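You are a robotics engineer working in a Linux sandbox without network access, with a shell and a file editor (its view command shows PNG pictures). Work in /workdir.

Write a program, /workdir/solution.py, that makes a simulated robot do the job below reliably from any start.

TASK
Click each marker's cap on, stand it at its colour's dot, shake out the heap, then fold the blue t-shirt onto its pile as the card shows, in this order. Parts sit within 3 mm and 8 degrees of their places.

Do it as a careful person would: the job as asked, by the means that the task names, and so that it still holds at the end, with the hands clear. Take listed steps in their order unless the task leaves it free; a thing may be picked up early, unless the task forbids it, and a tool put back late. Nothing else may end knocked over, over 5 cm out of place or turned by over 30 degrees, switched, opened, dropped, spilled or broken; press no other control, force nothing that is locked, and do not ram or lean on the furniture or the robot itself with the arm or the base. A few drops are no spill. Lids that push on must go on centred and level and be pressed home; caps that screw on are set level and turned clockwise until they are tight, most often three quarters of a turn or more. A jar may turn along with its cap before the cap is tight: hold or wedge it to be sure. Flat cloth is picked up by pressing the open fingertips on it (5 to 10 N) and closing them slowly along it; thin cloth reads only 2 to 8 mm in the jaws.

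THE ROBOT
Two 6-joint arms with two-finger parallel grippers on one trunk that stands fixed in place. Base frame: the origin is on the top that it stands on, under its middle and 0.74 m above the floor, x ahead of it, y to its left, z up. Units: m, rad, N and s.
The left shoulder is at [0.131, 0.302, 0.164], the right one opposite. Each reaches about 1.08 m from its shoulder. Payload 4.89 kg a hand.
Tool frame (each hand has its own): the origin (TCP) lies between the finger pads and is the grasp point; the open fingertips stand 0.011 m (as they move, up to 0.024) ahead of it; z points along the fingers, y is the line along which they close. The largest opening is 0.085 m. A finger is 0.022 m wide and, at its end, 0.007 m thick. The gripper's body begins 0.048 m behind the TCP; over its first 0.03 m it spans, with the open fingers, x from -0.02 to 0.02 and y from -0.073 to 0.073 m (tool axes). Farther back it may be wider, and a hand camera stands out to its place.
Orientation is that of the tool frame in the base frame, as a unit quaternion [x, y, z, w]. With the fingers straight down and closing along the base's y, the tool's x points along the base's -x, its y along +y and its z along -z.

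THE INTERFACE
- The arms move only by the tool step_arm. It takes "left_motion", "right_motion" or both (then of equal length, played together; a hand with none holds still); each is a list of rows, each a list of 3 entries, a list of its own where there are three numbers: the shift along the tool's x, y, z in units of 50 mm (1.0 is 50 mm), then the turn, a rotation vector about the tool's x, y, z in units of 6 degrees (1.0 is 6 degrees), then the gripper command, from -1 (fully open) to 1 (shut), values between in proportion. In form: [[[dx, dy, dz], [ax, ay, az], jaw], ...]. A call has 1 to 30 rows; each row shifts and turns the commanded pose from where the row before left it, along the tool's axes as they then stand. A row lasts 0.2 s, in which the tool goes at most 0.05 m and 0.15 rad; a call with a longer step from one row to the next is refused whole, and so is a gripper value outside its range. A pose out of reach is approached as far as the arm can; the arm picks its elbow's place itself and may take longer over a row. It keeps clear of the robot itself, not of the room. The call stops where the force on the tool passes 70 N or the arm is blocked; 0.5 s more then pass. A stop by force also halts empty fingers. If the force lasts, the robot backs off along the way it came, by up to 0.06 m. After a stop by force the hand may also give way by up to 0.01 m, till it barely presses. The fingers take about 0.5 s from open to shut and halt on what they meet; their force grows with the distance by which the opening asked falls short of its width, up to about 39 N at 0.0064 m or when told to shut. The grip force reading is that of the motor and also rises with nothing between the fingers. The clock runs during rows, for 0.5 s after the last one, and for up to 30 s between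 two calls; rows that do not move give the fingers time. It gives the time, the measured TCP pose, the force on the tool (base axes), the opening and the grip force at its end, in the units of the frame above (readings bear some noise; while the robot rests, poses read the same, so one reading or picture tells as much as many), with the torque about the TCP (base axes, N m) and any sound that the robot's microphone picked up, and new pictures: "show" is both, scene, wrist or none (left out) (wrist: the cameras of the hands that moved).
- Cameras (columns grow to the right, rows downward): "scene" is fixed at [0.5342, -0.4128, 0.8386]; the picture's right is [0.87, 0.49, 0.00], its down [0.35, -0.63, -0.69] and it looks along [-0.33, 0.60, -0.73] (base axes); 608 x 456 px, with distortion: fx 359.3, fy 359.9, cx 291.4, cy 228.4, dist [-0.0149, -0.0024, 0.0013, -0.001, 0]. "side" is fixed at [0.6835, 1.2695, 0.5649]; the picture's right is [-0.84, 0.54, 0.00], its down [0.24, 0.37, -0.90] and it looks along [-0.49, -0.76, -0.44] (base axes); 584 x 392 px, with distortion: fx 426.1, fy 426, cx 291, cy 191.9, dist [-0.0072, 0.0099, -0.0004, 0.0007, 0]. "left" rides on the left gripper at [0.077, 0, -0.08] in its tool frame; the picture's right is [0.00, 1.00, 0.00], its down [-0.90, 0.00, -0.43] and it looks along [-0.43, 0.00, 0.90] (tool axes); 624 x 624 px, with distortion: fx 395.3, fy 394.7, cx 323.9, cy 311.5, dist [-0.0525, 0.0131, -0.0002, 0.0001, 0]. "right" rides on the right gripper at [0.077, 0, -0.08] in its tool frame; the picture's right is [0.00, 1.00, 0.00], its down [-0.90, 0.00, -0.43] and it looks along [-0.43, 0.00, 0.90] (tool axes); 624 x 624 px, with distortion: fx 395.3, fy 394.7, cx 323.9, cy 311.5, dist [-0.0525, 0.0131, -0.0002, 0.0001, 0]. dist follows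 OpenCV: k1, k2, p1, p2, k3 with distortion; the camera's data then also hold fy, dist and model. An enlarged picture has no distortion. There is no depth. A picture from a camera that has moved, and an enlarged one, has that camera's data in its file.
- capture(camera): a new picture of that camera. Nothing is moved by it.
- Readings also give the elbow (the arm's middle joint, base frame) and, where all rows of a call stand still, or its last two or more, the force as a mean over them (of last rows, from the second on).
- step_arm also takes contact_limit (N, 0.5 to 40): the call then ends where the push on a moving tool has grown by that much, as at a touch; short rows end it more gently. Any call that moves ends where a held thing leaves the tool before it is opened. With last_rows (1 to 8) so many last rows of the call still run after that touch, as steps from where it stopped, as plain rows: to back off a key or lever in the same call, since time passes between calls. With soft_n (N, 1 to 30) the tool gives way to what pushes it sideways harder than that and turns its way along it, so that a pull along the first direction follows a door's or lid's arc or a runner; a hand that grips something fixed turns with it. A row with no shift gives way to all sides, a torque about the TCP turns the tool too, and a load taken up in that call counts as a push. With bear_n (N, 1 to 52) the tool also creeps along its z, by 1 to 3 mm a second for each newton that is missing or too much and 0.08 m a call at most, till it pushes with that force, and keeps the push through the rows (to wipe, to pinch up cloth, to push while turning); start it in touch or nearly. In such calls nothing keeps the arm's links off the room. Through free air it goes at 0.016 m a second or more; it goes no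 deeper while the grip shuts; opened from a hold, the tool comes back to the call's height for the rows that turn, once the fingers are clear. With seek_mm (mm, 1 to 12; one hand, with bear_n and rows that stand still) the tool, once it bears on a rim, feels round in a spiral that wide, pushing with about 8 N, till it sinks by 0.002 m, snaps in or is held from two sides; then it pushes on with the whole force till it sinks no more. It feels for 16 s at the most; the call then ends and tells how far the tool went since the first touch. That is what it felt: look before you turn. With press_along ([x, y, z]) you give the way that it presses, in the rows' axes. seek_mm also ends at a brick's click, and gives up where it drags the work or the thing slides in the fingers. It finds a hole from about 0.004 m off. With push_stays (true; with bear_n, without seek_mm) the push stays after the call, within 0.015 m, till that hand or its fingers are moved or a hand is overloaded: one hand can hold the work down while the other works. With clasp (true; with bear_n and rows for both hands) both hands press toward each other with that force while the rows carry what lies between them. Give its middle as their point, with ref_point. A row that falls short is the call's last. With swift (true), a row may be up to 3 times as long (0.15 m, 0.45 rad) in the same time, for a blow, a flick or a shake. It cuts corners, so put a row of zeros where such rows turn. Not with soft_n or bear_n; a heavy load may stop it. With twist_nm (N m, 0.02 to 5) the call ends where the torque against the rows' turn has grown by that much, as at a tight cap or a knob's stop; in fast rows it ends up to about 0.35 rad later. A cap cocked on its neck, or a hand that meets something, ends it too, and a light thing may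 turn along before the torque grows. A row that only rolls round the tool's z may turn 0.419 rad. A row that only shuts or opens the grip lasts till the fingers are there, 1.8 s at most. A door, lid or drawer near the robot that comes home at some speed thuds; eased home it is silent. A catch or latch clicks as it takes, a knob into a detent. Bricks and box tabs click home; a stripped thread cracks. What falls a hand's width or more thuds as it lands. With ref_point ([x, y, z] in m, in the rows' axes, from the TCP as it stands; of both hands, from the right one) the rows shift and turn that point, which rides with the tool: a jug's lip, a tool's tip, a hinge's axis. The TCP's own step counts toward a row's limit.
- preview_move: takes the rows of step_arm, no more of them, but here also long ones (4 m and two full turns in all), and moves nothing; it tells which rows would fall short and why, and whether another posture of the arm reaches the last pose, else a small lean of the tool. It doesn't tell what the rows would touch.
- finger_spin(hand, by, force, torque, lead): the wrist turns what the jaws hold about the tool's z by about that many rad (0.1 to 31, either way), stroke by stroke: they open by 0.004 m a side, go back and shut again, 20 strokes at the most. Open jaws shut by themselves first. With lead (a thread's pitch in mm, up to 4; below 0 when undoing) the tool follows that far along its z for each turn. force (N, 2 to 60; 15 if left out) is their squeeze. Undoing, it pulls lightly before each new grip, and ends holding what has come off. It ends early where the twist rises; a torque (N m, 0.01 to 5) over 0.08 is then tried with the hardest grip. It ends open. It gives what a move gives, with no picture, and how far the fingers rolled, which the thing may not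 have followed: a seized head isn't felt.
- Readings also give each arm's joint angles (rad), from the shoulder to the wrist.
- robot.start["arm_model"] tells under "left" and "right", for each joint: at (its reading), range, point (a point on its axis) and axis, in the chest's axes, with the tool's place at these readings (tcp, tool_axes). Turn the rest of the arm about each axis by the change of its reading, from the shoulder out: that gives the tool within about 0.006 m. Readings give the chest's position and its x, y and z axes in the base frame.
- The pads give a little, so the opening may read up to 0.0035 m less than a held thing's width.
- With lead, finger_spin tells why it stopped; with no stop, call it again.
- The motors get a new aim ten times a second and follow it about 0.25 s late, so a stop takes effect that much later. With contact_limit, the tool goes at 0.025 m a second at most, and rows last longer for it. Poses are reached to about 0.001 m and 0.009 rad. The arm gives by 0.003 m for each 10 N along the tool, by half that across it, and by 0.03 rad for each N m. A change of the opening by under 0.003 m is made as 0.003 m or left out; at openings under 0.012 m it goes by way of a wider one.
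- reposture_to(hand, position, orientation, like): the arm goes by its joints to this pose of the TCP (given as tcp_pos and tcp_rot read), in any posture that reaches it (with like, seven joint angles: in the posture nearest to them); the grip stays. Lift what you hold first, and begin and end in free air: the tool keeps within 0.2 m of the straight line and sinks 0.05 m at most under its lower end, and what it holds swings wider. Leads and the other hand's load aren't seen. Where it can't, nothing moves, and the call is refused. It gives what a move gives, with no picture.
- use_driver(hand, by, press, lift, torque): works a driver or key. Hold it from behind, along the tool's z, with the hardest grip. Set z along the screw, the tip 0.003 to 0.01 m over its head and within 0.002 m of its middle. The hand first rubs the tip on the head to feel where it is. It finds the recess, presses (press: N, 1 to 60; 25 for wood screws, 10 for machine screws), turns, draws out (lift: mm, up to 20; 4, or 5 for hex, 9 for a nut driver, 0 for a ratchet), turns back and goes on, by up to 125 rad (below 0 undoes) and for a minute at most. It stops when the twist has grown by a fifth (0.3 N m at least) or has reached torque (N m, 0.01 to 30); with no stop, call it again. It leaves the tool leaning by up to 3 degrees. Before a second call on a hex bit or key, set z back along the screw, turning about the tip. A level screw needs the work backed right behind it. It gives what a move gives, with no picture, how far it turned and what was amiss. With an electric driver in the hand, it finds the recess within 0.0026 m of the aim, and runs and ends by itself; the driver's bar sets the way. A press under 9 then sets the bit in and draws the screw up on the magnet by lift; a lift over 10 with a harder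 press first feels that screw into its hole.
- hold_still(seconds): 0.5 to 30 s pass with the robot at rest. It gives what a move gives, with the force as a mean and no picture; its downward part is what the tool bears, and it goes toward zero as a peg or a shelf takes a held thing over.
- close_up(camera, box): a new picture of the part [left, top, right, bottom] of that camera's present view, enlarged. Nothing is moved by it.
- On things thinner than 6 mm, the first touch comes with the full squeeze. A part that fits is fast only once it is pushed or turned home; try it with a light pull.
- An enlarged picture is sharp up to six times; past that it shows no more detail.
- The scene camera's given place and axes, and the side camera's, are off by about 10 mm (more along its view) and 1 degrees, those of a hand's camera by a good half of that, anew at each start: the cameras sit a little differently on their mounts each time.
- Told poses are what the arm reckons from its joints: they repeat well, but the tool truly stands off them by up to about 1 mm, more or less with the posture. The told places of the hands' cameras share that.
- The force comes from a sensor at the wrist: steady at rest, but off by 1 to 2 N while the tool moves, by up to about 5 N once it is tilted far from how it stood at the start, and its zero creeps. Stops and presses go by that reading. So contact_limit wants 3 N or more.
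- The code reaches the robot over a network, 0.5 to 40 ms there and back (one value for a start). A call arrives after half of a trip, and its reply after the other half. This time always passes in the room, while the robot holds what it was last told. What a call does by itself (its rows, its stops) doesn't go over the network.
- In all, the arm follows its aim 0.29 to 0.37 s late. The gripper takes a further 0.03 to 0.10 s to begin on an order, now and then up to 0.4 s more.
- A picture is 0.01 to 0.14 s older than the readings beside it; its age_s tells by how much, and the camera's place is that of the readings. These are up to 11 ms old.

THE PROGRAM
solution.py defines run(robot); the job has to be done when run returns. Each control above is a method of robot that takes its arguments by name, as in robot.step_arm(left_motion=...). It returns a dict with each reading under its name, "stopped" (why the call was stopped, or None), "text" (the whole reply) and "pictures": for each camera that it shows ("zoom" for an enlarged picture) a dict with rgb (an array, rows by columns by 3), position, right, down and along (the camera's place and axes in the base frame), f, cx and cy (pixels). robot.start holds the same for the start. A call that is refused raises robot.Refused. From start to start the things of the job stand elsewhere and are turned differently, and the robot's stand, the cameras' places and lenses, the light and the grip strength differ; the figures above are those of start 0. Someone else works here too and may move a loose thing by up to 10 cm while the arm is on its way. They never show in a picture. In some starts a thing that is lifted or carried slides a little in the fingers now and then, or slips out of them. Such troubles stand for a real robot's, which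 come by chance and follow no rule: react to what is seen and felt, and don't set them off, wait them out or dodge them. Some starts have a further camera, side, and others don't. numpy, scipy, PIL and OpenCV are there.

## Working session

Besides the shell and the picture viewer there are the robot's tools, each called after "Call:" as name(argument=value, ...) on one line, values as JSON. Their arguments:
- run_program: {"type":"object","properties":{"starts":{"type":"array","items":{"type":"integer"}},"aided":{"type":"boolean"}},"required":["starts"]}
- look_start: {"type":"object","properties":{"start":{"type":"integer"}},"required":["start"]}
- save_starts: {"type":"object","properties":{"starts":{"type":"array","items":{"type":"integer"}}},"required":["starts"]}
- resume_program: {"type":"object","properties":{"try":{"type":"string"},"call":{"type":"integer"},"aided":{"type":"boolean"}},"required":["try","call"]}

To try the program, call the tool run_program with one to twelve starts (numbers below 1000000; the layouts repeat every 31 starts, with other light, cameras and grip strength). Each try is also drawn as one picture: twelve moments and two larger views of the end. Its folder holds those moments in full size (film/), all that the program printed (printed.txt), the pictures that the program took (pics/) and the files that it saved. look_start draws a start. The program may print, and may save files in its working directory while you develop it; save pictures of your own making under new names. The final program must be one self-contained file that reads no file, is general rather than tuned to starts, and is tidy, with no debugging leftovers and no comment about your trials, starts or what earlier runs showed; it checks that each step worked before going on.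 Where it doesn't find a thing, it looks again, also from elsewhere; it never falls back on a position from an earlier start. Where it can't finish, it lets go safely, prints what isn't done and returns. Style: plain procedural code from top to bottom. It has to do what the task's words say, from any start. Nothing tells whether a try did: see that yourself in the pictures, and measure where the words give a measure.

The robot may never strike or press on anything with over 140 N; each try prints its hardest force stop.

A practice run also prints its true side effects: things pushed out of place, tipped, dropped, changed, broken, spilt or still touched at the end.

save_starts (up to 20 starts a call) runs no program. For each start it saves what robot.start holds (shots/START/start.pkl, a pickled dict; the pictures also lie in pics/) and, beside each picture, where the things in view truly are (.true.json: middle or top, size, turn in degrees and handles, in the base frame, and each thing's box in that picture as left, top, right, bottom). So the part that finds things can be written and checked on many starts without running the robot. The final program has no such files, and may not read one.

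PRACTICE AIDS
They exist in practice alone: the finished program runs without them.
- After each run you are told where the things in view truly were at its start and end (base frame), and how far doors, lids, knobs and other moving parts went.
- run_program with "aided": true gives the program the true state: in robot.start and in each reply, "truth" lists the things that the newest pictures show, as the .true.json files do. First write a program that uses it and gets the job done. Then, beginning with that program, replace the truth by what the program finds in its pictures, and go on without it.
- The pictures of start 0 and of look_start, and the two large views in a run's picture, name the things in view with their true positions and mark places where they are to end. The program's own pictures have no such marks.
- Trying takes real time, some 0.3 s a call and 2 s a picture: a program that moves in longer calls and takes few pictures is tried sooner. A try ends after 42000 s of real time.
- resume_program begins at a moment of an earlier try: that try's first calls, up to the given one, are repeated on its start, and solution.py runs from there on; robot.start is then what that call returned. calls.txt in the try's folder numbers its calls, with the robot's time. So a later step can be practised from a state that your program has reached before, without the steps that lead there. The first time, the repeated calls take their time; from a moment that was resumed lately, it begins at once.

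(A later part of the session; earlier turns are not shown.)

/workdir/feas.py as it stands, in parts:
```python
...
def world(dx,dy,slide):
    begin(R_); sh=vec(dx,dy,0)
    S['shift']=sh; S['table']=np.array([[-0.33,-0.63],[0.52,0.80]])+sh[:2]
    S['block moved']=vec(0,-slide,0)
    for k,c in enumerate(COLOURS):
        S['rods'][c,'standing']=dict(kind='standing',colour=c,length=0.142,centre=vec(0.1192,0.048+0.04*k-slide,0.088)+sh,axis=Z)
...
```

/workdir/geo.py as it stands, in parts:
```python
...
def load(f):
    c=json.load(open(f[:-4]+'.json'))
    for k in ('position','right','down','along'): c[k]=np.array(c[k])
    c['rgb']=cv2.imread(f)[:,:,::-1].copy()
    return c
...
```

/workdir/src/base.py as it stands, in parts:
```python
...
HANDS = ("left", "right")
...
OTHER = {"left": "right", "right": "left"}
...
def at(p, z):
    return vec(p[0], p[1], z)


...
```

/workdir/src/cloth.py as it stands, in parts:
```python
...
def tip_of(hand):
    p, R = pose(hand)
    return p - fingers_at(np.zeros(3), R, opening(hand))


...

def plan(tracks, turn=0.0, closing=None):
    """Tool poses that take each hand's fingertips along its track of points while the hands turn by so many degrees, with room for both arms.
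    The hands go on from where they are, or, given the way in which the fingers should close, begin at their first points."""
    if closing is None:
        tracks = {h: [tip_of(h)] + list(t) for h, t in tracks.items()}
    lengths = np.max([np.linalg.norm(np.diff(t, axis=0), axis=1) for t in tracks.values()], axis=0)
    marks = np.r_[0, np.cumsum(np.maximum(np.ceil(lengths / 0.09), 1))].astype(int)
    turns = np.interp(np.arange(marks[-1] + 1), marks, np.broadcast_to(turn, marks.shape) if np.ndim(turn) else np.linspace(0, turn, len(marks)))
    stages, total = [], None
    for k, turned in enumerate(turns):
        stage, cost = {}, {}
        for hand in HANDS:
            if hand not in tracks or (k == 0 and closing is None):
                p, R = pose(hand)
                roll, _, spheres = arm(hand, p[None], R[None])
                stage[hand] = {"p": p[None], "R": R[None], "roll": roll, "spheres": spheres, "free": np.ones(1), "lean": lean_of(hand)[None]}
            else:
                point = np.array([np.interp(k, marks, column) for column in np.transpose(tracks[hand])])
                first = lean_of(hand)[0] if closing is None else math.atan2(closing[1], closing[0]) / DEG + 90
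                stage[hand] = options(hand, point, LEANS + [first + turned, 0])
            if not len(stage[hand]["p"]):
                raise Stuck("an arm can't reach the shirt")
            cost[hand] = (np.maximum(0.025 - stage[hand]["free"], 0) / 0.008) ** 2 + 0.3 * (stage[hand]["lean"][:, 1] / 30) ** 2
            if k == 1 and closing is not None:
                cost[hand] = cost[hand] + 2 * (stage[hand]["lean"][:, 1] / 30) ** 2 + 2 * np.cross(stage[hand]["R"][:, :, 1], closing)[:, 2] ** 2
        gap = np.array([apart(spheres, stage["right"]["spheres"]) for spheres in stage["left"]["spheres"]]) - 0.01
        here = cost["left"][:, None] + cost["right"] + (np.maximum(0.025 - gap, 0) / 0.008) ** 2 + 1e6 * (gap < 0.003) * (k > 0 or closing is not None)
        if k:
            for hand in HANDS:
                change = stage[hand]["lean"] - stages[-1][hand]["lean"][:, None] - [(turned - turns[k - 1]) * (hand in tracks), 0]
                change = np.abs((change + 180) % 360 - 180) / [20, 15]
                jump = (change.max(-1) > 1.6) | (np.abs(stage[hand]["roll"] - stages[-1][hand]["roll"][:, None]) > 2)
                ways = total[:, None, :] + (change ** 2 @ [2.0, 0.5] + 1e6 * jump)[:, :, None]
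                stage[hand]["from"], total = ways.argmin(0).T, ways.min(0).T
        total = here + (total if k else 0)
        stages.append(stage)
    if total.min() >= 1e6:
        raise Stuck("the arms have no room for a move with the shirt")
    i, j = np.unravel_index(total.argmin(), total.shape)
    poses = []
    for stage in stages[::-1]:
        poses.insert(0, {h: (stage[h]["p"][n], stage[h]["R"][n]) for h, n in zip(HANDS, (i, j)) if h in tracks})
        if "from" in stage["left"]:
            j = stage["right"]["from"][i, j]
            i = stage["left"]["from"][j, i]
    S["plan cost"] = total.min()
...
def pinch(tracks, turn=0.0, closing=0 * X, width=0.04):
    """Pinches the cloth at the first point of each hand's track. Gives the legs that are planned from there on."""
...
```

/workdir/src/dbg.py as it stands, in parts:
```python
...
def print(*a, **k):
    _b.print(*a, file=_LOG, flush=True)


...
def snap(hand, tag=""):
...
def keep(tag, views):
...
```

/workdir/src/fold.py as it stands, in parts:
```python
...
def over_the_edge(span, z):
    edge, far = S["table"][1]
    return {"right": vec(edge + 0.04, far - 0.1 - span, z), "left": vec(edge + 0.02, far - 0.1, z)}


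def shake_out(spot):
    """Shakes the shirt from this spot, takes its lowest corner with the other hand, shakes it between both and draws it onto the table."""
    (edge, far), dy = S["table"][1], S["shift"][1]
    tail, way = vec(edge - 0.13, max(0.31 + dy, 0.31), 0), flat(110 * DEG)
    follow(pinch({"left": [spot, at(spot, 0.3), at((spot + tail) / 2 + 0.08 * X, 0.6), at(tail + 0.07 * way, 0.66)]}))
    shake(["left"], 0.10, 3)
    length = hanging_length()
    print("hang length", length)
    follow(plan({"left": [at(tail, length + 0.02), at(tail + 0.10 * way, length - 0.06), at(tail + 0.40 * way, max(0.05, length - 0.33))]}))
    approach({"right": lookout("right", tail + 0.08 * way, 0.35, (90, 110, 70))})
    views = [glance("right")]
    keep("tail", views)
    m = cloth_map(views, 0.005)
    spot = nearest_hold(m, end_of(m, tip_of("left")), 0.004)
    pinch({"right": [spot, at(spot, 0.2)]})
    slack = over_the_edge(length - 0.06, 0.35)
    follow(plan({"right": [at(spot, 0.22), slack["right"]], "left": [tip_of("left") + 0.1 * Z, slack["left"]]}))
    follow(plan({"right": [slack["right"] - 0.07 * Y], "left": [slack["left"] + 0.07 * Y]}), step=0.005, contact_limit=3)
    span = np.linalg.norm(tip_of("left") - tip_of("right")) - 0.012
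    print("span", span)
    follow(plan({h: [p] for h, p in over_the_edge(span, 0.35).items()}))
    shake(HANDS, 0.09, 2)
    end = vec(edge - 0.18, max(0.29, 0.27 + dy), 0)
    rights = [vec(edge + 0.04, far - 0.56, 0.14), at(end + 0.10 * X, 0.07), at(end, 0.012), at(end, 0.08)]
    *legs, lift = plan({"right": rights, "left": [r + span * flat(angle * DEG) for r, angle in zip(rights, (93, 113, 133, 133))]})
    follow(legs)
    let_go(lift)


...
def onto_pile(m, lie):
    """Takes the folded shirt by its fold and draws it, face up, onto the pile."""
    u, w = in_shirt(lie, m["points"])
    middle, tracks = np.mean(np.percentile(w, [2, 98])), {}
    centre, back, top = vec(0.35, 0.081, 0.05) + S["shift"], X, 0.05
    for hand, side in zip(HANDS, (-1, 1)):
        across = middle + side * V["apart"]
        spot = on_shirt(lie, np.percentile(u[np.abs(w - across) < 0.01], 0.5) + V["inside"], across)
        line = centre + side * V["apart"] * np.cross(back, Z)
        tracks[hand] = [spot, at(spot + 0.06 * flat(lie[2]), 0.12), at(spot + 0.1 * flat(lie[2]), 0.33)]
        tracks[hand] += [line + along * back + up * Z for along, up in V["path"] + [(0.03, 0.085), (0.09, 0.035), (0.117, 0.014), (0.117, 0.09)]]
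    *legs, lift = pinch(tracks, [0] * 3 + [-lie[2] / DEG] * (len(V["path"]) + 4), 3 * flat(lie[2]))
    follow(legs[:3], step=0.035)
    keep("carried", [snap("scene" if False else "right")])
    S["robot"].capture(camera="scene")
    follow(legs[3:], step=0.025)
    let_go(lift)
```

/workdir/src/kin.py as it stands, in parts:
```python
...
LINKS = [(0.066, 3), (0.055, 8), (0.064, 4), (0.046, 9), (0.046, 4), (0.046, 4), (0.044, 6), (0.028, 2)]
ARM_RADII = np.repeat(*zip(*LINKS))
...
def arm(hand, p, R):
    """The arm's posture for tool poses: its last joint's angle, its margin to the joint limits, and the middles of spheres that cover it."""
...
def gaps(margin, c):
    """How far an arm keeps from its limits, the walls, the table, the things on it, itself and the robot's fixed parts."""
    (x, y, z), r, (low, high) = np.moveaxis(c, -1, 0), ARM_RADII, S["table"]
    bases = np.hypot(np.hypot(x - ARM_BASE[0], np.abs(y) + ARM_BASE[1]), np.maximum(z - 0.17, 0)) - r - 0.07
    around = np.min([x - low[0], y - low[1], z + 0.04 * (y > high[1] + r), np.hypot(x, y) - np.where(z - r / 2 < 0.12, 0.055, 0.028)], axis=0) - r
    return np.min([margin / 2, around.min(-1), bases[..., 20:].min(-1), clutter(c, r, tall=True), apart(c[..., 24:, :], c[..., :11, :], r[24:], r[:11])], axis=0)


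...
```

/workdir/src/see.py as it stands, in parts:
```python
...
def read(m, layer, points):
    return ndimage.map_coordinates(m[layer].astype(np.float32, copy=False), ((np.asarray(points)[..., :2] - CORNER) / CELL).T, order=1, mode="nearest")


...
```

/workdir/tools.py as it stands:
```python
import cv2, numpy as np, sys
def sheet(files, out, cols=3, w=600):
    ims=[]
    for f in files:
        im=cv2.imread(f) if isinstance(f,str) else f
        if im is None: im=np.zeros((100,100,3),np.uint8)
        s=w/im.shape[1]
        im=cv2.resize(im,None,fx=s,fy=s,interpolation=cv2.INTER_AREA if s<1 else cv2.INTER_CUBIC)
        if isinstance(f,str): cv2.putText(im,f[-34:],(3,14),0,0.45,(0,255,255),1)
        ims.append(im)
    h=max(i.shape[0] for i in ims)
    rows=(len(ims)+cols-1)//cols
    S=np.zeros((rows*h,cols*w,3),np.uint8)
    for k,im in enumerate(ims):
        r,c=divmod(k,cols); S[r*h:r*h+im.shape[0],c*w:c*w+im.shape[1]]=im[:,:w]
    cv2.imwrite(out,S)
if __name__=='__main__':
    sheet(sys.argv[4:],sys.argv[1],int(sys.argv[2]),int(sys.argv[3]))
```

```bash
cd /workdir && python3 - <<'EOF'
s=open('src/cloth.py').read()
s=s.replace("def plan(tracks, turn=0.0, closing=None):","def plan(given, turn=0.0, closing=None, spacing=0.09):")
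s=s.replace('''    if closing is None:
        tracks = {h: [tip_of(h)] + list(t) for h, t in tracks.items()}
''','''    tracks = {h: [tip_of(h)] * (closing is None) + list(t) for h, t in given.items()}
''')
s=s.replace("np.ceil(lengths / 0.09)","np.ceil(lengths / spacing)")
s=s.replace('''    if total.min() >= 1e6:
''','''    if total.min() >= 1e6 and spacing > 0.04:
        return plan(given, turn, closing, 0.03)
    if total.min() >= 1e6:
''')
s=s.replace("if k == 1 and closing is not None:","if k == marks[1] and closing is not None:")
open('src/cloth.py','w').write(s)
s=open('src/fold.py').read()
s=s.replace('''    pinch({"right": [spot, at(spot, 0.2)]})
    slack = over_the_edge(length - 0.06, 0.35)
''','''    slack = over_the_edge(length - 0.06, 0.35)
    pinch({"right": [spot, at(spot, 0.22), slack["right"]]})
''')
s=s.replace('''    keep("carried", [snap("scene" if False else "right")])
''','')
open('src/fold.py','w').write(s)
EOF
./mk.sh base.py kin.py cam.py dbg.py rods.py markers.py cloth.py see.py fold.py z2.py && time python3 dry2.py 33 39 2>&1 | grep -v 'hang\|span\|diag\|flat\|one \|strip\|pinch' | cut -c1-200
```

```text
!! start 33
!! half [0.468 0.097 1.85 ] ((369.5817565917969, 442.86505126953125), (203.30038452148438, 253.02755737304688), 15.679524421691895)
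!! time 177.1
!! start 39
!! half [0.418 0.147 1.85 ] ((319.43096923828125, 493.34576416015625), (203.30018615722656, 252.0428924560547), 15.689990997314453)
!! time 192.9
real	0m19.626s
user	0m19.153s
sys	0m0.163s
```

Call:
run_program(starts=[32,31,35,39,33,34,44,45], aided=true)

```text
start 32: the program ran to its end; ended at 91 s after 47 calls; force stops 0; side effects: none; picture: runs/015_start32/film.png
truly, at the start (base frame, m): red marker middle [0.34, -0.121, 0.017], turned 104.0 degrees; yellow marker middle [0.45, -0.121, 0.017], turned 104.0 degrees; green marker middle [0.285, -0.121, 0.017], turned 104.0 degrees; purple marker middle [0.395, -0.121, 0.017], turned 104.0 degrees; red marker cap middle [0.175, -0.004, 0.018], turned 82.0 degrees; yellow marker cap middle [0.137, -0.036, 0.018], turned -166.0 degrees; green marker cap middle [0.228, -0.165, 0.019], turned 161.0 degrees; purple marker cap middle [0.03, -0.103, 0.01], turned -60.0 degrees; blue t-shirt middle [0.052, 0.956, -0.005], its own corners (two of the hem, then the upper outer ends) [[0.037, 0.877, -0.038], [0.029, 0.954, -0.039], [0.152, 0.96, -0.039], [-0.028, 0.905, -0.037]], the middle of its top edge [0.116, 1.041, -0.038], 17% lying open; folded blue t-shirt middle [0.35, 0.081, 0.04], turned 91.0 degrees; folded blue t-shirt middle [0.342, 0.076, 0.019], turned 89.0 degrees; class board middle [0.285, -0.002, 0.011], turned 90.0 degrees
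truly, at the end (base frame, m): red marker middle [0.34, -0.121, 0.017], turned 104.0 degrees; yellow marker middle [0.45, -0.121, 0.017], turned 104.0 degrees; green marker middle [0.285, -0.121, 0.017], turned 104.0 degrees; purple marker middle [0.395, -0.121, 0.017], turned 104.0 degrees; red marker cap middle [0.175, -0.004, 0.018], turned 82.0 degrees; yellow marker cap middle [0.137, -0.036, 0.018], turned -166.0 degrees; green marker cap middle [0.228, -0.165, 0.019], turned 161.0 degrees; purple marker cap middle [0.03, -0.103, 0.01], turned -60.0 degrees; blue t-shirt middle [0.222, 0.57, 0.006], its own corners (two of the hem, then the upper outer ends) [[0.282, 0.537, 0.005], [0.338, 0.296, 0.004], [0.476, 0.635, 0.006], [0.076, 0.629, 0.003]], the middle of its top edge [0.228, 0.765, 0.002], 67% lying open; folded blue t-shirt middle [0.35, 0.081, 0.04], turned 91.0 degrees; folded blue t-shirt middle [0.342, 0.076, 0.019], turned 89.0 degrees; marker block middle [0.127, 0.108, 0.029], turned 90.0 degrees

start 31: the program ran to its end; ended at 92 s after 48 calls; force stops 0; side effects: none; picture: runs/015_start31/film.png
truly, at the start (base frame, m): red marker middle [0.34, -0.121, 0.017], turned 105.0 degrees; yellow marker middle [0.45, -0.121, 0.017], turned 105.0 degrees; green marker middle [0.285, -0.121, 0.017], turned 105.0 degrees; purple marker middle [0.395, -0.121, 0.017], turned 105.0 degrees; red marker cap middle [0.172, -0.002, 0.019], turned 171.0 degrees; yellow marker cap middle [0.1, -0.115, 0.019], turned -92.0 degrees; green marker cap middle [0.25, -0.17, 0.019], turned -82.0 degrees; purple marker cap middle [0.097, -0.161, 0.019], turned 22.0 degrees; blue t-shirt middle [0.051, 0.949, -0.005], its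 own corners (two of the hem, then the upper outer ends) [[0.031, 0.87, -0.038], [0.027, 0.948, -0.039], [0.151, 0.946, -0.039], [-0.032, 0.903, -0.037]], the middle of its top edge [0.12, 1.029, -0.038], 17% lying open; folded blue t-shirt middle [0.35, 0.081, 0.04], turned 91.0 degrees; folded blue t-shirt middle [0.342, 0.076, 0.019], turned 89.0 degrees; class board middle [0.285, -0.002, 0.011], turned 90.0 degrees; marker block middle [0.127, 0.108, 0.029], turned 90.0 degrees
truly, at the end (base frame, m): red marker middle [0.34, -0.121, 0.017], turned 105.0 degrees; yellow marker middle [0.45, -0.121, 0.017], turned 105.0 degrees; green marker middle [0.285, -0.121, 0.017], turned 105.0 degrees; purple marker middle [0.395, -0.121, 0.017], turned 105.0 degrees; red marker cap middle [0.172, -0.002, 0.019], turned 171.0 degrees; yellow marker cap middle [0.1, -0.115, 0.019], turned -92.0 degrees; green marker cap middle [0.25, -0.17, 0.019], turned -82.0 degrees; purple marker cap middle [0.097, -0.161, 0.019], turned 22.0 degrees; blue t-shirt middle [0.292, 0.545, 0.007], its own corners (two of the hem, then the upper outer ends) [[0.365, 0.531, 0.002], [0.372, 0.277, 0.015], [0.548, 0.599, -0.012], [0.127, 0.592, 0.003]], the middle of its top edge [0.309, 0.743, 0.002], 66% lying open; folded blue t-shirt middle [0.35, 0.081, 0.04], turned 91.0 degrees; folded blue t-shirt middle [0.342, 0.076, 0.019], turned 89.0 degrees; class board middle [0.285, -0.002, 0.011], turned 90.0 degrees; marker block middle [0.127, 0.108, 0.029], turned 90.0 degrees

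start 35: the program ran to its end; ended at 86 s after 45 calls; force stops 0; side effects: none; picture: runs/015_start35/film.png
truly, at the start (base frame, m): red marker middle [0.34, -0.021, 0.017], turned 105.0 degrees; yellow marker middle [0.45, -0.021, 0.017], turned 105.0 degrees; green marker middle [0.285, -0.021, 0.017], turned 105.0 degrees; purple marker middle [0.395, -0.021, 0.017], turned 105.0 degrees; red marker cap middle [0.179, -0.015, 0.019], turned -179.0 degrees; yellow marker cap middle [0.12, 0.053, 0.019], turned 173.0 degrees; green marker cap middle [0.21, -0.052, 0.03], turned -90.0 degrees; purple marker cap middle [0.109, -0.055, 0.019], turned 76.0 degrees; blue t-shirt middle [-0.03, 1.029, -0.005], its own corners (two of the hem, then the upper outer ends) [[-0.036, 0.948, -0.038], [-0.053, 1.025, -0.039], [0.069, 1.044, -0.039], [-0.104, 0.97, -0.037]], the middle of its top edge [0.024, 1.12, -0.038], 17% lying open; folded blue t-shirt middle [0.35, 0.181, 0.04], turned 91.0 degrees; folded blue t-shirt middle [0.342, 0.176, 0.019], turned 89.0 degrees; class board middle [0.285, 0.098, 0.011], turned 90.0 degrees; marker block middle [0.127, 0.208, 0.029], turned 90.0 degrees
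truly, at the end (base frame, m): red marker middle [0.34, -0.021, 0.017], turned 105.0 degrees; yellow marker middle [0.45, -0.021, 0.017], turned 105.0 degrees; green marker middle [0.285, -0.021, 0.017], turned 105.0 degrees; purple marker middle [0.395, -0.021, 0.017], turned 105.0 degrees; red marker cap middle [0.179, -0.015, 0.019], turned -179.0 degrees; yellow marker cap middle [0.12, 0.053, 0.019], turned 173.0 degrees; green marker cap middle [0.21, -0.052, 0.03], turned -90.0 degrees; purple marker cap middle [0.109, -0.055, 0.019], turned 76.0 degrees; blue t-shirt middle [0.22, 0.571, 0.011], its own corners (two of the hem, then the upper outer ends) [[0.25, 0.57, 0.002], [0.37, 0.595, 0.03], [0.346, 0.357, 0.012], [0.059, 0.611, 0.002]], the middle of its top edge [0.26, 0.59, 0.002], 33% lying open; folded blue t-shirt middle [0.35, 0.181, 0.04], turned 91.0 degrees; folded blue t-shirt middle [0.342, 0.176, 0.019], turned 89.0 degrees; marker block middle [0.127, 0.208, 0.029], turned 90.0 degrees; class board middle [0.285, 0.098, 0.011], turned 90.0 degrees

start 39: the program ran to its end; ended at 90 s after 45 calls; force stops 0; side effects: none; picture: runs/015_start39/film.png
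truly, at the start (base frame, m): red marker middle [0.34, -0.021, 0.017], turned 104.0 degrees; yellow marker middle [0.45, -0.021, 0.017], turned 104.0 degrees; green marker middle [0.285, -0.021, 0.017], turned 104.0 degrees; purple marker middle [0.395, -0.021, 0.017], turned 104.0 degrees; red marker cap middle [0.195, -0.006, 0.019], turned 179.0 degrees; yellow marker cap middle [0.107, 0.014, 0.019], turned -2.0 degrees; green marker cap middle [0.231, -0.048, 0.019], turned 180.0 degrees; purple marker cap middle [0.062, -0.045, 0.01], turned 178.0 degrees; blue t-shirt middle [-0.023, 1.049, -0.005], its own corners (two of the hem, then the upper outer ends) [[-0.032, 0.969, -0.038], [-0.046, 1.046, -0.039], [0.077, 1.06, -0.039], [-0.099, 0.993, -0.037]], the middle of its top edge [0.035, 1.139, -0.038], 17% lying open; folded blue t-shirt middle [0.35, 0.181, 0.04], turned 91.0 degrees; folded blue t-shirt middle [0.342, 0.176, 0.019], turned 89.0 degrees; class board middle [0.285, 0.098, 0.011], turned 90.0 degrees
truly, at the end (base frame, m): red marker middle [0.34, -0.021, 0.017], turned 104.0 degrees; yellow marker middle [0.45, -0.021, 0.017], turned 104.0 degrees; green marker middle [0.285, -0.021, 0.017], turned 104.0 degrees; purple marker middle [0.395, -0.021, 0.017], turned 104.0 degrees; red marker cap middle [0.195, -0.006, 0.019], turned 179.0 degrees; yellow marker cap middle [0.107, 0.014, 0.019], turned -2.0 degrees; green marker cap middle [0.231, -0.048, 0.019], turned 180.0 degrees; purple marker cap middle [0.062, -0.045, 0.01], turned 178.0 degrees; blue t-shirt middle [0.217, 0.628, 0.008], its own corners (two of the hem, then the upper outer ends) [[0.209, 0.903, 0.001], [0.485, 0.674, 0.009], [0.329, 0.383, 0.013], [0.057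, 0.623, 0.001]], the middle of its top edge [0.248, 0.609, 0.002], 65% lying open; folded blue t-shirt middle [0.35, 0.181, 0.04], turned 91.0 degrees; folded blue t-shirt middle [0.342, 0.176, 0.019], turned 89.0 degrees; marker block middle [0.127, 0.208, 0.029], turned 90.0 degrees; class board middle [0.285, 0.098, 0.011], turned 90.0 degrees

start 33: the program ran to its end; ended at 185 s after 84 calls; force stops 0; side effects: none; picture: runs/015_start33/film.png
truly, at the start (base frame, m): red marker middle [0.39, -0.071, 0.017], turned 105.0 degrees; yellow marker middle [0.5, -0.071, 0.017], turned 105.0 degrees; green marker middle [0.335, -0.071, 0.017], turned 105.0 degrees; purple marker middle [0.445, -0.071, 0.017], turned 105.0 degrees; red marker cap middle [0.225, 0.04, 0.019], turned -49.0 degrees; yellow marker cap middle [0.143, 0.018, 0.019], turned 164.0 degrees; green marker cap middle [0.289, -0.096, 0.019], turned 138.0 degrees; purple marker cap middle [0.189, -0.084, 0.019], turned 59.0 degrees; blue t-shirt middle [0.11, 1.012, -0.005], its own corners (two of the hem, then the upper outer ends) [[0.102, 0.932, -0.038], [0.088, 1.009, -0.039], [0.21, 1.023, -0.039], [0.034, 0.956, -0.037]], the middle of its top edge [0.168, 1.102, -0.038], 17% lying open; folded blue t-shirt middle [0.4, 0.131, 0.04], turned 91.0 degrees; folded blue t-shirt middle [0.392, 0.126, 0.019], turned 89.0 degrees; class board middle [0.335, 0.048, 0.011], turned 90.0 degrees
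truly, at the end (base frame, m): red marker middle [0.39, -0.071, 0.017], turned 105.0 degrees; yellow marker middle [0.5, -0.071, 0.017], turned 105.0 degrees; green marker middle [0.335, -0.071, 0.017], turned 105.0 degrees; purple marker middle [0.445, -0.071, 0.017], turned 105.0 degrees; red marker cap middle [0.225, 0.04, 0.019], turned -49.0 degrees; yellow marker cap middle [0.143, 0.018, 0.019], turned 164.0 degrees; green marker cap middle [0.289, -0.096, 0.019], turned 138.0 degrees; purple marker cap middle [0.189, -0.084, 0.019], turned 59.0 degrees; blue t-shirt middle [0.326, 0.559, 0.008], its own corners (two of the hem, then the upper outer ends) [[0.393, 0.321, 0.007], [0.354, 0.325, 0.014], [0.35, 0.669, 0.021], [0.244, 0.677, 0.025]], the middle of its top edge [0.284, 0.771, 0.002], 45% lying open; folded blue t-shirt middle [0.4, 0.131, 0.04], turned 91.0 degrees; folded blue t-shirt middle [0.392, 0.126, 0.019], turned 89.0 degrees; class board middle [0.335, 0.048, 0.011], turned 90.0 degrees; marker block middle [0.177, 0.158, 0.029], turned 90.0 degrees

start 34: the program ran to its end; ended at 132 s after 65 calls; force stops 0; side effects: none; picture: runs/015_start34/film.png
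truly, at the start (base frame, m): red marker middle [0.39, -0.071, 0.017], turned 105.0 degrees; yellow marker middle [0.5, -0.071, 0.017], turned 105.0 degrees; green marker middle [0.335, -0.071, 0.017], turned 105.0 degrees; purple marker middle [0.445, -0.071, 0.017], turned 105.0 degrees; red marker cap middle [0.29, -0.063, 0.019], turned -131.0 degrees; yellow marker cap middle [0.179, 0.037, 0.019], turned 109.0 degrees; green marker cap middle [0.26, -0.102, 0.03], turned -90.0 degrees; purple marker cap middle [0.242, -0.14, 0.019], turned -8.0 degrees; blue t-shirt middle [0.071, 1.006, -0.005], its own corners (two of the hem, then the upper outer ends) [[0.058, 0.926, -0.038], [0.048, 1.004, -0.039], [0.171, 1.011, -0.039], [-0.008, 0.954, -0.037]], the middle of its top edge [0.133, 1.092, -0.038], 17% lying open; folded blue t-shirt middle [0.4, 0.131, 0.04], turned 91.0 degrees; folded blue t-shirt middle [0.392, 0.126, 0.019], turned 89.0 degrees; class board middle [0.335, 0.048, 0.011], turned 90.0 degrees; marker block middle [0.177, 0.158, 0.029], turned 90.0 degrees
truly, at the end (base frame, m): red marker middle [0.39, -0.071, 0.017], turned 105.0 degrees; yellow marker middle [0.5, -0.071, 0.017], turned 105.0 degrees; green marker middle [0.335, -0.071, 0.017], turned 105.0 degrees; purple marker middle [0.445, -0.071, 0.017], turned 105.0 degrees; red marker cap middle [0.29, -0.063, 0.019], turned -131.0 degrees; yellow marker cap middle [0.179, 0.037, 0.019], turned 109.0 degrees; green marker cap middle [0.26, -0.102, 0.03], turned -90.0 degrees; purple marker cap middle [0.242, -0.14, 0.019], turned -8.0 degrees; blue t-shirt middle [0.375, 0.575, 0.003], its own corners (two of the hem, then the upper outer ends) [[0.565, 0.352, 0.005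], [0.295, 0.32, 0.011], [0.099, 0.623, 0.01], [0.594, 0.745, -0.035]], the middle of its top edge [0.331, 0.78, 0.002], 91% lying open; marker block middle [0.177, 0.158, 0.029], turned 90.0 degrees; folded blue t-shirt middle [0.4, 0.131, 0.04], turned 91.0 degrees; folded blue t-shirt middle [0.392, 0.126, 0.019], turned 89.0 degrees; class board middle [0.335, 0.048, 0.011], turned 90.0 degrees

start 44: the program ran to its end; ended at 96 s after 48 calls; force stops 0; side effects: none; picture: runs/015_start44/film.png
truly, at the start (base frame, m): red marker middle [0.34, -0.221, 0.017], turned 104.0 degrees; yellow marker middle [0.45, -0.221, 0.017], turned 104.0 degrees; green marker middle [0.285, -0.221, 0.017], turned 104.0 degrees; purple marker middle [0.395, -0.221, 0.017], turned 104.0 degrees; red marker cap middle [0.249, -0.187, 0.019], turned -38.0 degrees; yellow marker cap middle [0.175, -0.146, 0.019], turned 115.0 degrees; green marker cap middle [0.239, -0.286, 0.019], turned -7.0 degrees; purple marker cap middle [0.166, -0.249, 0.019], turned -95.0 degrees; blue t-shirt middle [0.022, 0.857, -0.005], its own corners (two of the hem, then the upper outer ends) [[0.016, 0.776, -0.038], [-0.001, 0.853, -0.039], [0.121, 0.872, -0.039], [-0.052, 0.798, -0.037]], the middle of its top edge [0.076, 0.948, -0.038], 17% lying open; folded blue t-shirt middle [0.35, -0.019, 0.04], turned 91.0 degrees; folded blue t-shirt middle [0.342, -0.024, 0.019], turned 89.0 degrees; class board middle [0.285, -0.102, 0.011], turned 90.0 degrees; marker block middle [0.127, 0.008, 0.029], turned 90.0 degrees
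truly, at the end (base frame, m): red marker middle [0.34, -0.221, 0.017], turned 104.0 degrees; yellow marker middle [0.45, -0.221, 0.017], turned 104.0 degrees; green marker middle [0.285, -0.221, 0.017], turned 104.0 degrees; purple marker middle [0.395, -0.221, 0.017], turned 104.0 degrees; red marker cap middle [0.249, -0.187, 0.019], turned -38.0 degrees; yellow marker cap middle [0.175, -0.146, 0.019], turned 115.0 degrees; green marker cap middle [0.239, -0.286, 0.019], turned -7.0 degrees; purple marker cap middle [0.166, -0.249, 0.019], turned -95.0 degrees; blue t-shirt middle [0.202, 0.52, 0.01], its own corners (two of the hem, then the upper outer ends) [[0.208, 0.478, 0.002], [0.416, 0.474, 0.014], [0.327, 0.31, 0.006], [0.03, 0.566, 0.001]], the middle of its top edge [0.245, 0.554, 0.002], 37% lying open; folded blue t-shirt middle [0.35, -0.019, 0.04], turned 91.0 degrees

start 45: the program ran to its end; ended at 101 s after 49 calls; force stops 0; side effects: none; picture: runs/015_start45/film.png
truly, at the start (base frame, m): red marker middle [0.34, -0.221, 0.017], turned 105.0 degrees; yellow marker middle [0.45, -0.221, 0.017], turned 105.0 degrees; green marker middle [0.285, -0.221, 0.017], turned 105.0 degrees; purple marker middle [0.395, -0.221, 0.017], turned 105.0 degrees; red marker cap middle [0.21, -0.182, 0.03], turned -90.0 degrees; yellow marker cap middle [0.149, -0.137, 0.019], turned 156.0 degrees; green marker cap middle [0.192, -0.266, 0.019], turned 11.0 degrees; purple marker cap middle [0.176, -0.231, 0.019], turned -56.0 degrees; blue t-shirt middle [-0.017, 0.86, -0.005], its own corners (two of the hem, then the upper outer ends) [[-0.024, 0.78, -0.038], [-0.04, 0.857, -0.039], [0.083, 0.873, -0.039], [-0.092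, 0.803, -0.037]], the middle of its top edge [0.039, 0.95, -0.038], 17% lying open; folded blue t-shirt middle [0.35, -0.019, 0.04], turned 91.0 degrees; folded blue t-shirt middle [0.342, -0.024, 0.019], turned 89.0 degrees; class board middle [0.285, -0.102, 0.011], turned 90.0 degrees; marker block middle [0.127, 0.008, 0.029], turned 90.0 degrees
truly, at the end (base frame, m): red marker middle [0.34, -0.221, 0.017], turned 105.0 degrees; yellow marker middle [0.45, -0.221, 0.017], turned 105.0 degrees; green marker middle [0.285, -0.221, 0.017], turned 105.0 degrees; purple marker middle [0.395, -0.221, 0.017], turned 105.0 degrees; red marker cap middle [0.21, -0.182, 0.03], turned -90.0 degrees; yellow marker cap middle [0.149, -0.137, 0.019], turned 156.0 degrees; green marker cap middle [0.192, -0.266, 0.019], turned 11.0 degrees; purple marker cap middle [0.176, -0.231, 0.019], turned -56.0 degrees; blue t-shirt middle [0.218, 0.504, 0.01], its own corners (two of the hem, then the upper outer ends) [[0.241, 0.458, 0.001], [0.449, 0.475, 0.019], [0.345, 0.294, 0.004], [0.048, 0.541, 0.011]], the middle of its top edge [0.253, 0.545, 0.002], 37% lying open; folded blue t-shirt middle [0.35, -0.019, 0.04], turned 91.0 degrees; folded blue t-shirt middle [0.342, -0.024, 0.019], turned 89.0 degrees
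```

```bash
cd /workdir; for s in 32 31 33 34 44 45; do echo "== $s"; grep -v '^\[pressed\|^\[heap\|^\[hang\|^\[tail\|truth heap\|truth hang\|truth tail' runs/015_start$s/log.txt | sed 's/ | l \[.*//' | cut -c1-230 | tail -n $([ $s = 33 ] && echo 26 || echo 11); done; python3 tsee.py 'runs/015_*/v*_diag.pkl' 'runs/015_*/v*_flat.pkl' 'runs/015_*/v*_one.pkl' 'runs/015_*/v*_strip.pkl' > /dev/null
```

```text
== 32
hang length 0.43000000000000027
[pinch right [0.463 0.365 0.003] [90.  0.] cost 2] t=67.5 wall=494
stopped: stopped in row 12 (right hand): the force on the tool changed by as much as was asked; the commanded pose now lies on the row's line, as far along as the tool got
span 0.45075448939200935
   ## step_arm left hand out of reach, approached as far as the arm can: row 2 (row 2: the arm would meet the robot's body; short by 0.021 m and 0.105 rad) | stops so far: 1 [[0.032, 0.62, 0.108, 0.077, 0.963, -0.027, 0.255], [0.3
stopped: stopped in row 2 (left hand): the arm was blocked (arm near the robot's body); the commanded pose is now the measured one
   ## step_arm stops so far: 1 
   ## step_arm stops so far: 1 
[diag] t=90.8 wall=817
   truth diag {'corners': [[0.482, 0.627, 0.005], [0.174, 0.788, 0.002], [0.018, 0.613, 0.02], [0.342, 0.291, 0.013]], 'top_z': 0.033, 'own_corners': [[0.282, 0.537, 0.005], [0.338, 0.296, 0.004], [0.476, 0.635, 0.006], [0.076, 0.
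diag [0.172 0.316 1.487] 1 0.7063492063492064 0.0012079999999999999 goal [0.346 0.31  1.78 ]
== 31
[pinch right [0.441 0.375 0.004] [230.  -0.] cost 2] t=67.7 wall=614
stopped: stopped in row 6 (left hand): the force on the tool changed by as much as was asked; the commanded pose now lies on the row's line, as far along as the tool got
span 0.4240930196652786
   ## step_arm left hand out of reach, approached as far as the arm can: row 22 (row 22: the arm would meet the robot's body; short by 0.016 m and 0.087 rad) [[0.104, 0.617, 0.051, 0.201, 0.965, -0.031, 0.167], [0.357, 0.29, 0.044
   ## step_arm left hand out of reach, approached as far as the arm can: row 3 (row 3: the arm would meet the robot's body; short by 0.025 m and 0.105 rad) [[0.104, 0.616, 0.052, 0.202, 0.965, -0.031, 0.167], [0.351, 0.29, 0.068, 
   ## step_arm left hand out of reach, approached as far as the arm can: row 1 (row 1: the arm would meet the robot's body; short by 0.028 m and 0.0 rad) [[0.104, 0.616, 0.052, 0.202, 0.965, -0.031, 0.167], [0.418, -0.06, 0.281, 0
   ## step_arm left hand out of reach, approached as far as the arm can: row 1 (row 1: the arm would meet the robot's body; short by 0.028 m and 0.0 rad) [[0.104, 0.616, 0.052, 0.202, 0.964, -0.031, 0.168], [0.418, -0.06, 0.281, 0
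   ## step_arm right hand out of reach, approached as far as the arm can: row 7 (row 7: the arm would meet the other arm; short by 0.043 m and 0.07 rad) [[0.104, 0.616, 0.052, 0.202, 0.965, -0.031, 0.167], [0.353, 0.182, 0.351, 0.
[diag] t=91.7 wall=948
   truth diag {'corners': [[0.551, 0.589, -0.015], [0.257, 0.769, 0.002], [0.084, 0.592, 0.015], [0.356, 0.271, 0.022]], 'top_z': 0.034, 'own_corners': [[0.365, 0.531, 0.002], [0.372, 0.277, 0.015], [0.548, 0.599, -0.012], [0.127,
diag [0.453 0.345 1.867] -1 0.6031746031746031 0.0 goal [0.345 0.31  1.78 ]
== 33
   ## step_arm left hand out of reach, approached as far as the arm can: row 2 (row 2: the arm would meet the other arm; short by 0.013 m and 0.035 rad) [[-0.016, 0.736, 0.279, -0.631, 0.773, -0.056, -0.029], [0.381, 0.313, 0.375,
[pinch left [0.056 0.599 0.002] [283.  30.] right [0.237 0.318 0.004] [343. -15.] cost 10] t=138.9 wall=1023
   ## step_arm left hand out of reach, approached as far as the arm can: row 8 (row 8: the arm would meet the other arm; short by 0.01 m and 0.017 rad) [[0.05, 0.746, 0.381, -0.633, 0.774, -0.015, -0.009], [0.382, 0.315, 0.374, 0.
[one] t=153.7 wall=1074
   truth one {'corners': [[0.506, 0.336, 0.01], [0.552, 0.729, 0.009], [0.188, 0.741, 0.006], [0.289, 0.318, 0.01]], 'top_z': 0.032, 'own_corners': [[0.506, 0.336, 0.01], [0.354, 0.329, 0.017], [0.349, 0.671, 0.026], [0.552, 0.729
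one [0.348 0.32  1.718] 0.8090909090909091
[pinch left [0.546 0.71  0.002] [99. -0.] right [0.493 0.357 0.003] [98.  0.] cost 0] t=164.3 wall=1101
   ## step_arm left hand out of reach, approached as far as the arm can: row 8 (row 8: the arm would meet the other arm; short by 0.015 m and 0.017 rad) | right hand out of reach, approached as far as the arm can: row 8 (row 8: th
[strip] t=178.0 wall=1155
   truth strip {'corners': [[0.447, 0.34, 0.011], [0.377, 0.778, 0.006], [0.202, 0.753, 0.007], [0.288, 0.316, 0.01]], 'top_z': 0.032, 'own_corners': [[0.393, 0.321, 0.007], [0.354, 0.325, 0.014], [0.35, 0.669, 0.021], [0.244, 0.6
strip [0.355 0.318 1.744] 0.48947368421052634
   ## step_arm left hand out of reach, approached as far as the arm can: row 1 (row 1: the arm would meet the other arm; short by 0.018 m and 0.07 rad) [[0.069, 0.742, 0.384, -0.609, 0.793, -0.012, -0.011], [0.382, 0.305, 0.373, 0
   ## step_arm left hand out of reach, approached as far as the arm can: row 9 (row 9: the arm would meet the other arm; short by 0.03 m and 0.017 rad) [[0.174, 0.543, 0.217, -0.522, 0.85, -0.031, -0.063], [0.437, 0.348, 0.067, 0.
   ## step_arm left hand out of reach, approached as far as the arm can: row 1 (row 1: the arm would meet the other arm; short by 0.045 m and 0.035 rad) | right hand out of reach, approached as far as the arm can: row 1 (row 1: th
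[pinch left [0.175 0.546 0.193] [243.   8.] right [0.437 0.344 0.042] [90. 15.] cost 10] t=185.5 wall=1162
CRASH Traceback (most recent call last):
  File "solution.py", line 1331, in run
    lie = fold_hem(m, lie)
  File "solution.py", line 1267, in fold_hem
    *legs, lift = pinch(tracks, closing=flat(lie[2]), width=V["width"])
                  ~~~~~^^^^^^^^^^^^^^^^^^^^^^^^^^^^^^^^^^^^^^^^^^^^^^^^
  File "solution.py", line 1005, in pinch
    raise Stuck("the fingers didn't get hold of the shirt")
<run_path>.Stuck: the fingers didn't get hold of the shirt

[end] t=185.5 wall=1162
== 34
  File "solution.py", line 1323, in run
    fold_side(m, lie, -1)
    ~~~~~~~~~^^^^^^^^^^^^
  File "solution.py", line 1247, in fold_side
    *legs, lift = pinch(tracks, closing=flat(lie[2] - math.pi / 2), width=V["width"])
                  ~~~~~^^^^^^^^^^^^^^^^^^^^^^^^^^^^^^^^^^^^^^^^^^^^^^^^^^^^^^^^^^^^^^
  File "solution.py", line 1005, in pinch
    raise Stuck("the fingers didn't get hold of the shirt")
<run_path>.Stuck: the fingers didn't get hold of the shirt

[end] t=131.6 wall=985
== 44
[pinch left [-0.047  0.768 -0.035] [150.   0.] cost 1] t=38.4 wall=108
hang length 0.4700000000000003
[pinch right [0.375 0.327 0.002] [90.  0.] cost 1] t=64.3 wall=521
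stopped: stopped in row 10 (left hand): the force on the tool changed by as much as was asked; the commanded pose now lies on the row's line, as far along as the tool got
span 0.471779019415143
[diag] t=96.2 wall=845
   truth diag {'corners': [[0.426, 0.543, 0.008], [0.013, 0.642, 0.022], [0.019, 0.564, 0.011], [0.332, 0.307, 0.019]], 'top_z': 0.037, 'own_corners': [[0.208, 0.478, 0.002], [0.416, 0.474, 0.014], [0.327, 0.31, 0.006], [0.03, 0.5
diag [0.574 0.672 3.318] -1 0.5873015873015873 0.0 goal [0.343 0.23  1.676]
== 45
[pinch left [-0.091  0.775 -0.035] [150.   1.] cost 1] t=38.0 wall=125
hang length 0.4740000000000003
[pinch right [0.36  0.325 0.002] [90.  0.] cost 1] t=63.0 wall=509
   ## step_arm left hand out of reach, approached as far as the arm can: row 6 (row 6: the arm would meet the other arm; short by 0.007 m and 0.0 rad) | right hand out of reach, approached as far as the arm can: row 6 (row 6: the 
stopped: stopped in row 12 (right hand): the force on the tool changed by as much as was asked; the commanded pose now lies on the row's line, as far along as the tool got
span 0.463097640455869
[diag] t=100.8 wall=951
   truth diag {'corners': [[0.455, 0.473, 0.009], [0.033, 0.632, 0.026], [0.023, 0.558, 0.018], [0.35, 0.284, 0.016]], 'top_z': 0.039, 'own_corners': [[0.241, 0.458, 0.001], [0.449, 0.475, 0.019], [0.345, 0.294, 0.004], [0.048, 0.
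diag [0.579 0.683 3.406] -1 0.5873015873015873 0.0 goal [0.342 0.23  1.676]
```

View /workdir/tmp/a.png

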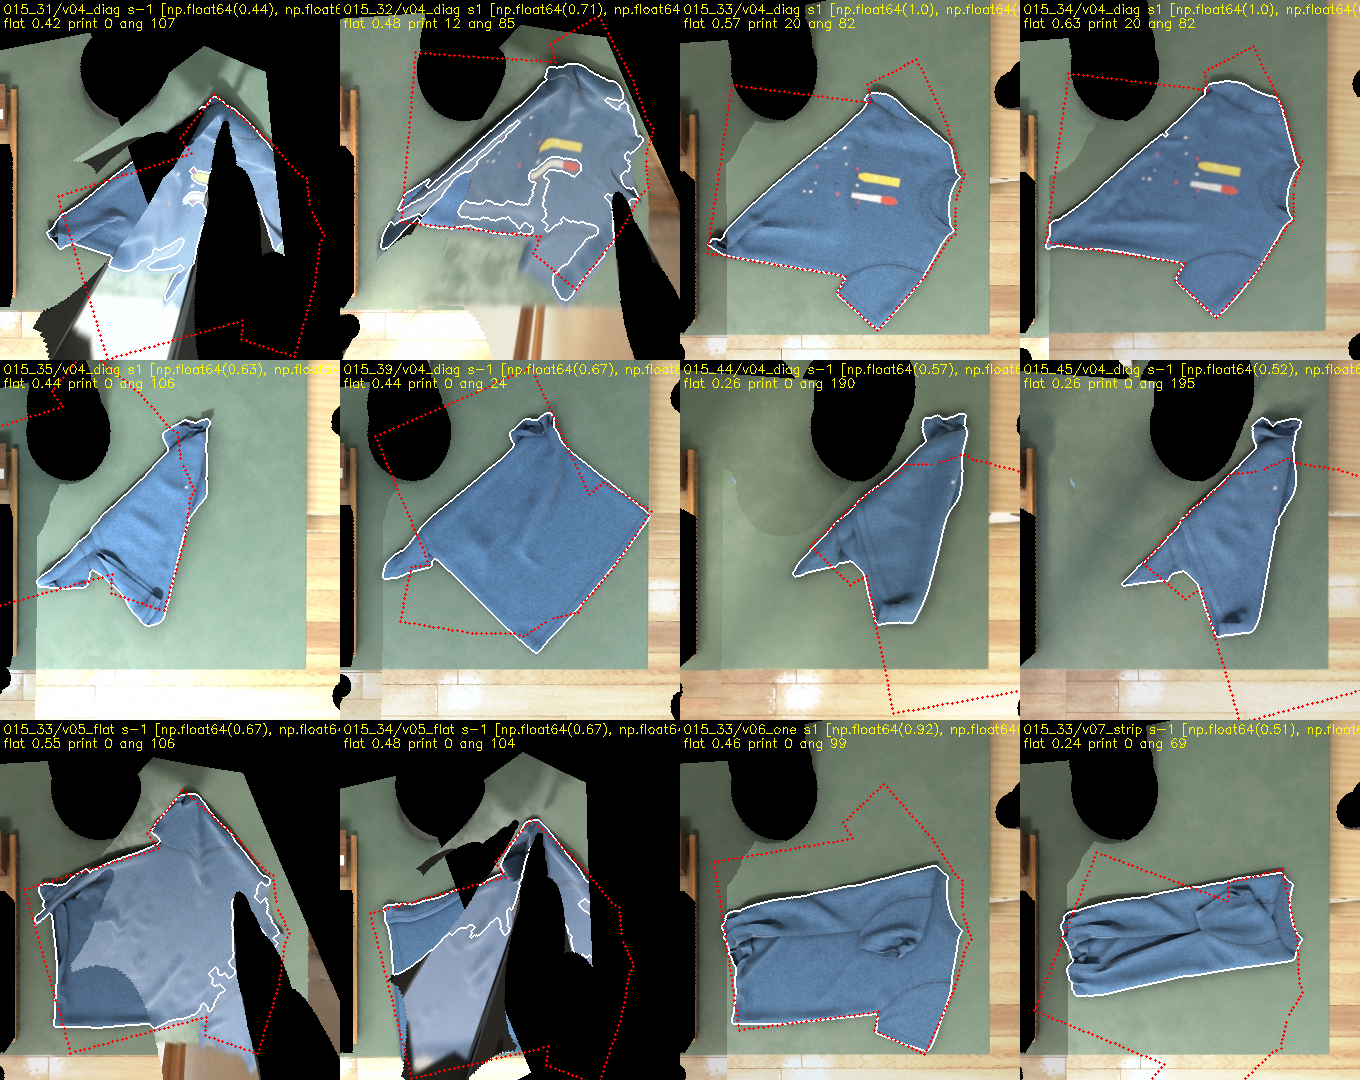

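```bash
cd /workdir && cat > chk.py <<'EOF'
from feas import *
import re, glob, ast
names=sum([[n]*k for n,(_,k) in zip('housing upper elbow fore knuckle link hand cam'.split(),LINKS)],[])
seen=set()
for f in sorted(glob.glob('runs/015_*/log.txt')):
    for l in open(f):
        m=re.search(r'(left|right) hand out of reach.*?would meet (the robot.s body|the other arm).*(\[\[.*\]\])',l)
        if not m: continue
        q=np.array(ast.literal_eval(m.group(3))); h=m.group(1)
        key=(f,tuple(q[HANDS.index(h)].round(2)))
        if key in seen: continue
        seen.add(key); world(0,0,0)
        A={k:arm(k,v[:3],Rot.from_quat(v[3:]).as_matrix()) for k,v in zip(HANDS,q)}
        c=A[h][2]; d=A[OTHER[h]][2] if 'other' in m.group(2) else c
        D=np.linalg.norm(c[:,None]-d[None],axis=2)-ARM_RADII[:,None]-ARM_RADII
        if d is c: D[:24]=9; D[:,20:]=9; D[24:34,11:]=9
        i,j=np.unravel_index(D.argmin(),D.shape)
        print(f[5:16],h,m.group(2),q[HANDS.index(h),:3],names[i],i,names[j],j,round(D.min(),3),'gaps',round(float(gaps(*A[h][1:])),3),'margin',round(float(A[h][1]),2))
EOF
python3 chk.py; python3 - <<'EOF'
import pickle,cv2,numpy as np,sys
sys.path.insert(0,'/workdir')
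from tools import sheet
ims=[]
for f,k in [('v06_one',0),('v07_strip',0),('v07_strip',1)]:
    v=pickle.load(open(f'/workdir/runs/015_start33/{f}.pkl','rb'))['views'][k]
    ims.append(np.ascontiguousarray(v['rgb'][:430,130:520,::-1]))
sheet(ims,'/workdir/tmp/a.png',3,520)
EOF
```

```text
015_start31 left the robot's body [0.104 0.617 0.051] hand 37 housing 2 0.033 gaps 0.033 margin 0.08
015_start31 right the other arm [0.353 0.182 0.351] cam 39 elbow 12 0.003 gaps 0.098 margin 0.91
015_start32 left the robot's body [0.032 0.62  0.108] hand 37 housing 2 0.049 gaps 0.049 margin 0.12
015_start33 left the other arm [0.049 0.748 0.382] elbow 14 hand 35 0.027 gaps 0.098 margin 1.0
015_start33 left the robot's body [0.05  0.612 0.106] hand 37 housing 2 0.028 gaps 0.028 margin 0.1
015_start33 left the other arm [-0.016  0.736  0.279] elbow 14 cam 39 0.03 gaps 0.098 margin 0.77
015_start33 left the other arm [0.05  0.746 0.381] elbow 14 hand 35 0.026 gaps 0.098 margin 0.99
015_start33 left the other arm [0.054 0.745 0.384] elbow 14 hand 35 0.031 gaps 0.098 margin 1.0
015_start33 left the other arm [0.069 0.742 0.384] elbow 14 hand 35 0.029 gaps 0.098 margin 0.99
015_start33 left the other arm [0.174 0.543 0.217] elbow 13 elbow 14 0.025 gaps 0.012 margin 0.43
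015_start34 left the other arm [0.055 0.743 0.385] elbow 14 hand 35 0.026 gaps 0.098 margin 1.0
015_start34 left the other arm [0.055 0.743 0.385] elbow 14 hand 35 0.025 gaps 0.098 margin 1.0
015_start34 left the robot's body [0.088 0.614 0.05 ] hand 37 housing 2 0.036 gaps 0.036 margin 0.07
015_start34 right the other arm [0.408 0.214 0.346] cam 39 elbow 13 0.017 gaps 0.098 margin 0.81
015_start34 left the robot's body [0.093 0.613 0.048] link 28 upper 4 0.034 gaps 0.021 margin 0.04
015_start34 left the robot's body [0.094 0.613 0.047] link 28 upper 4 0.031 gaps 0.017 margin 0.03
015_start45 left the other arm [0.253 0.686 0.26 ] upper 8 link 28 0.035 gaps 0.098 margin 0.66
```

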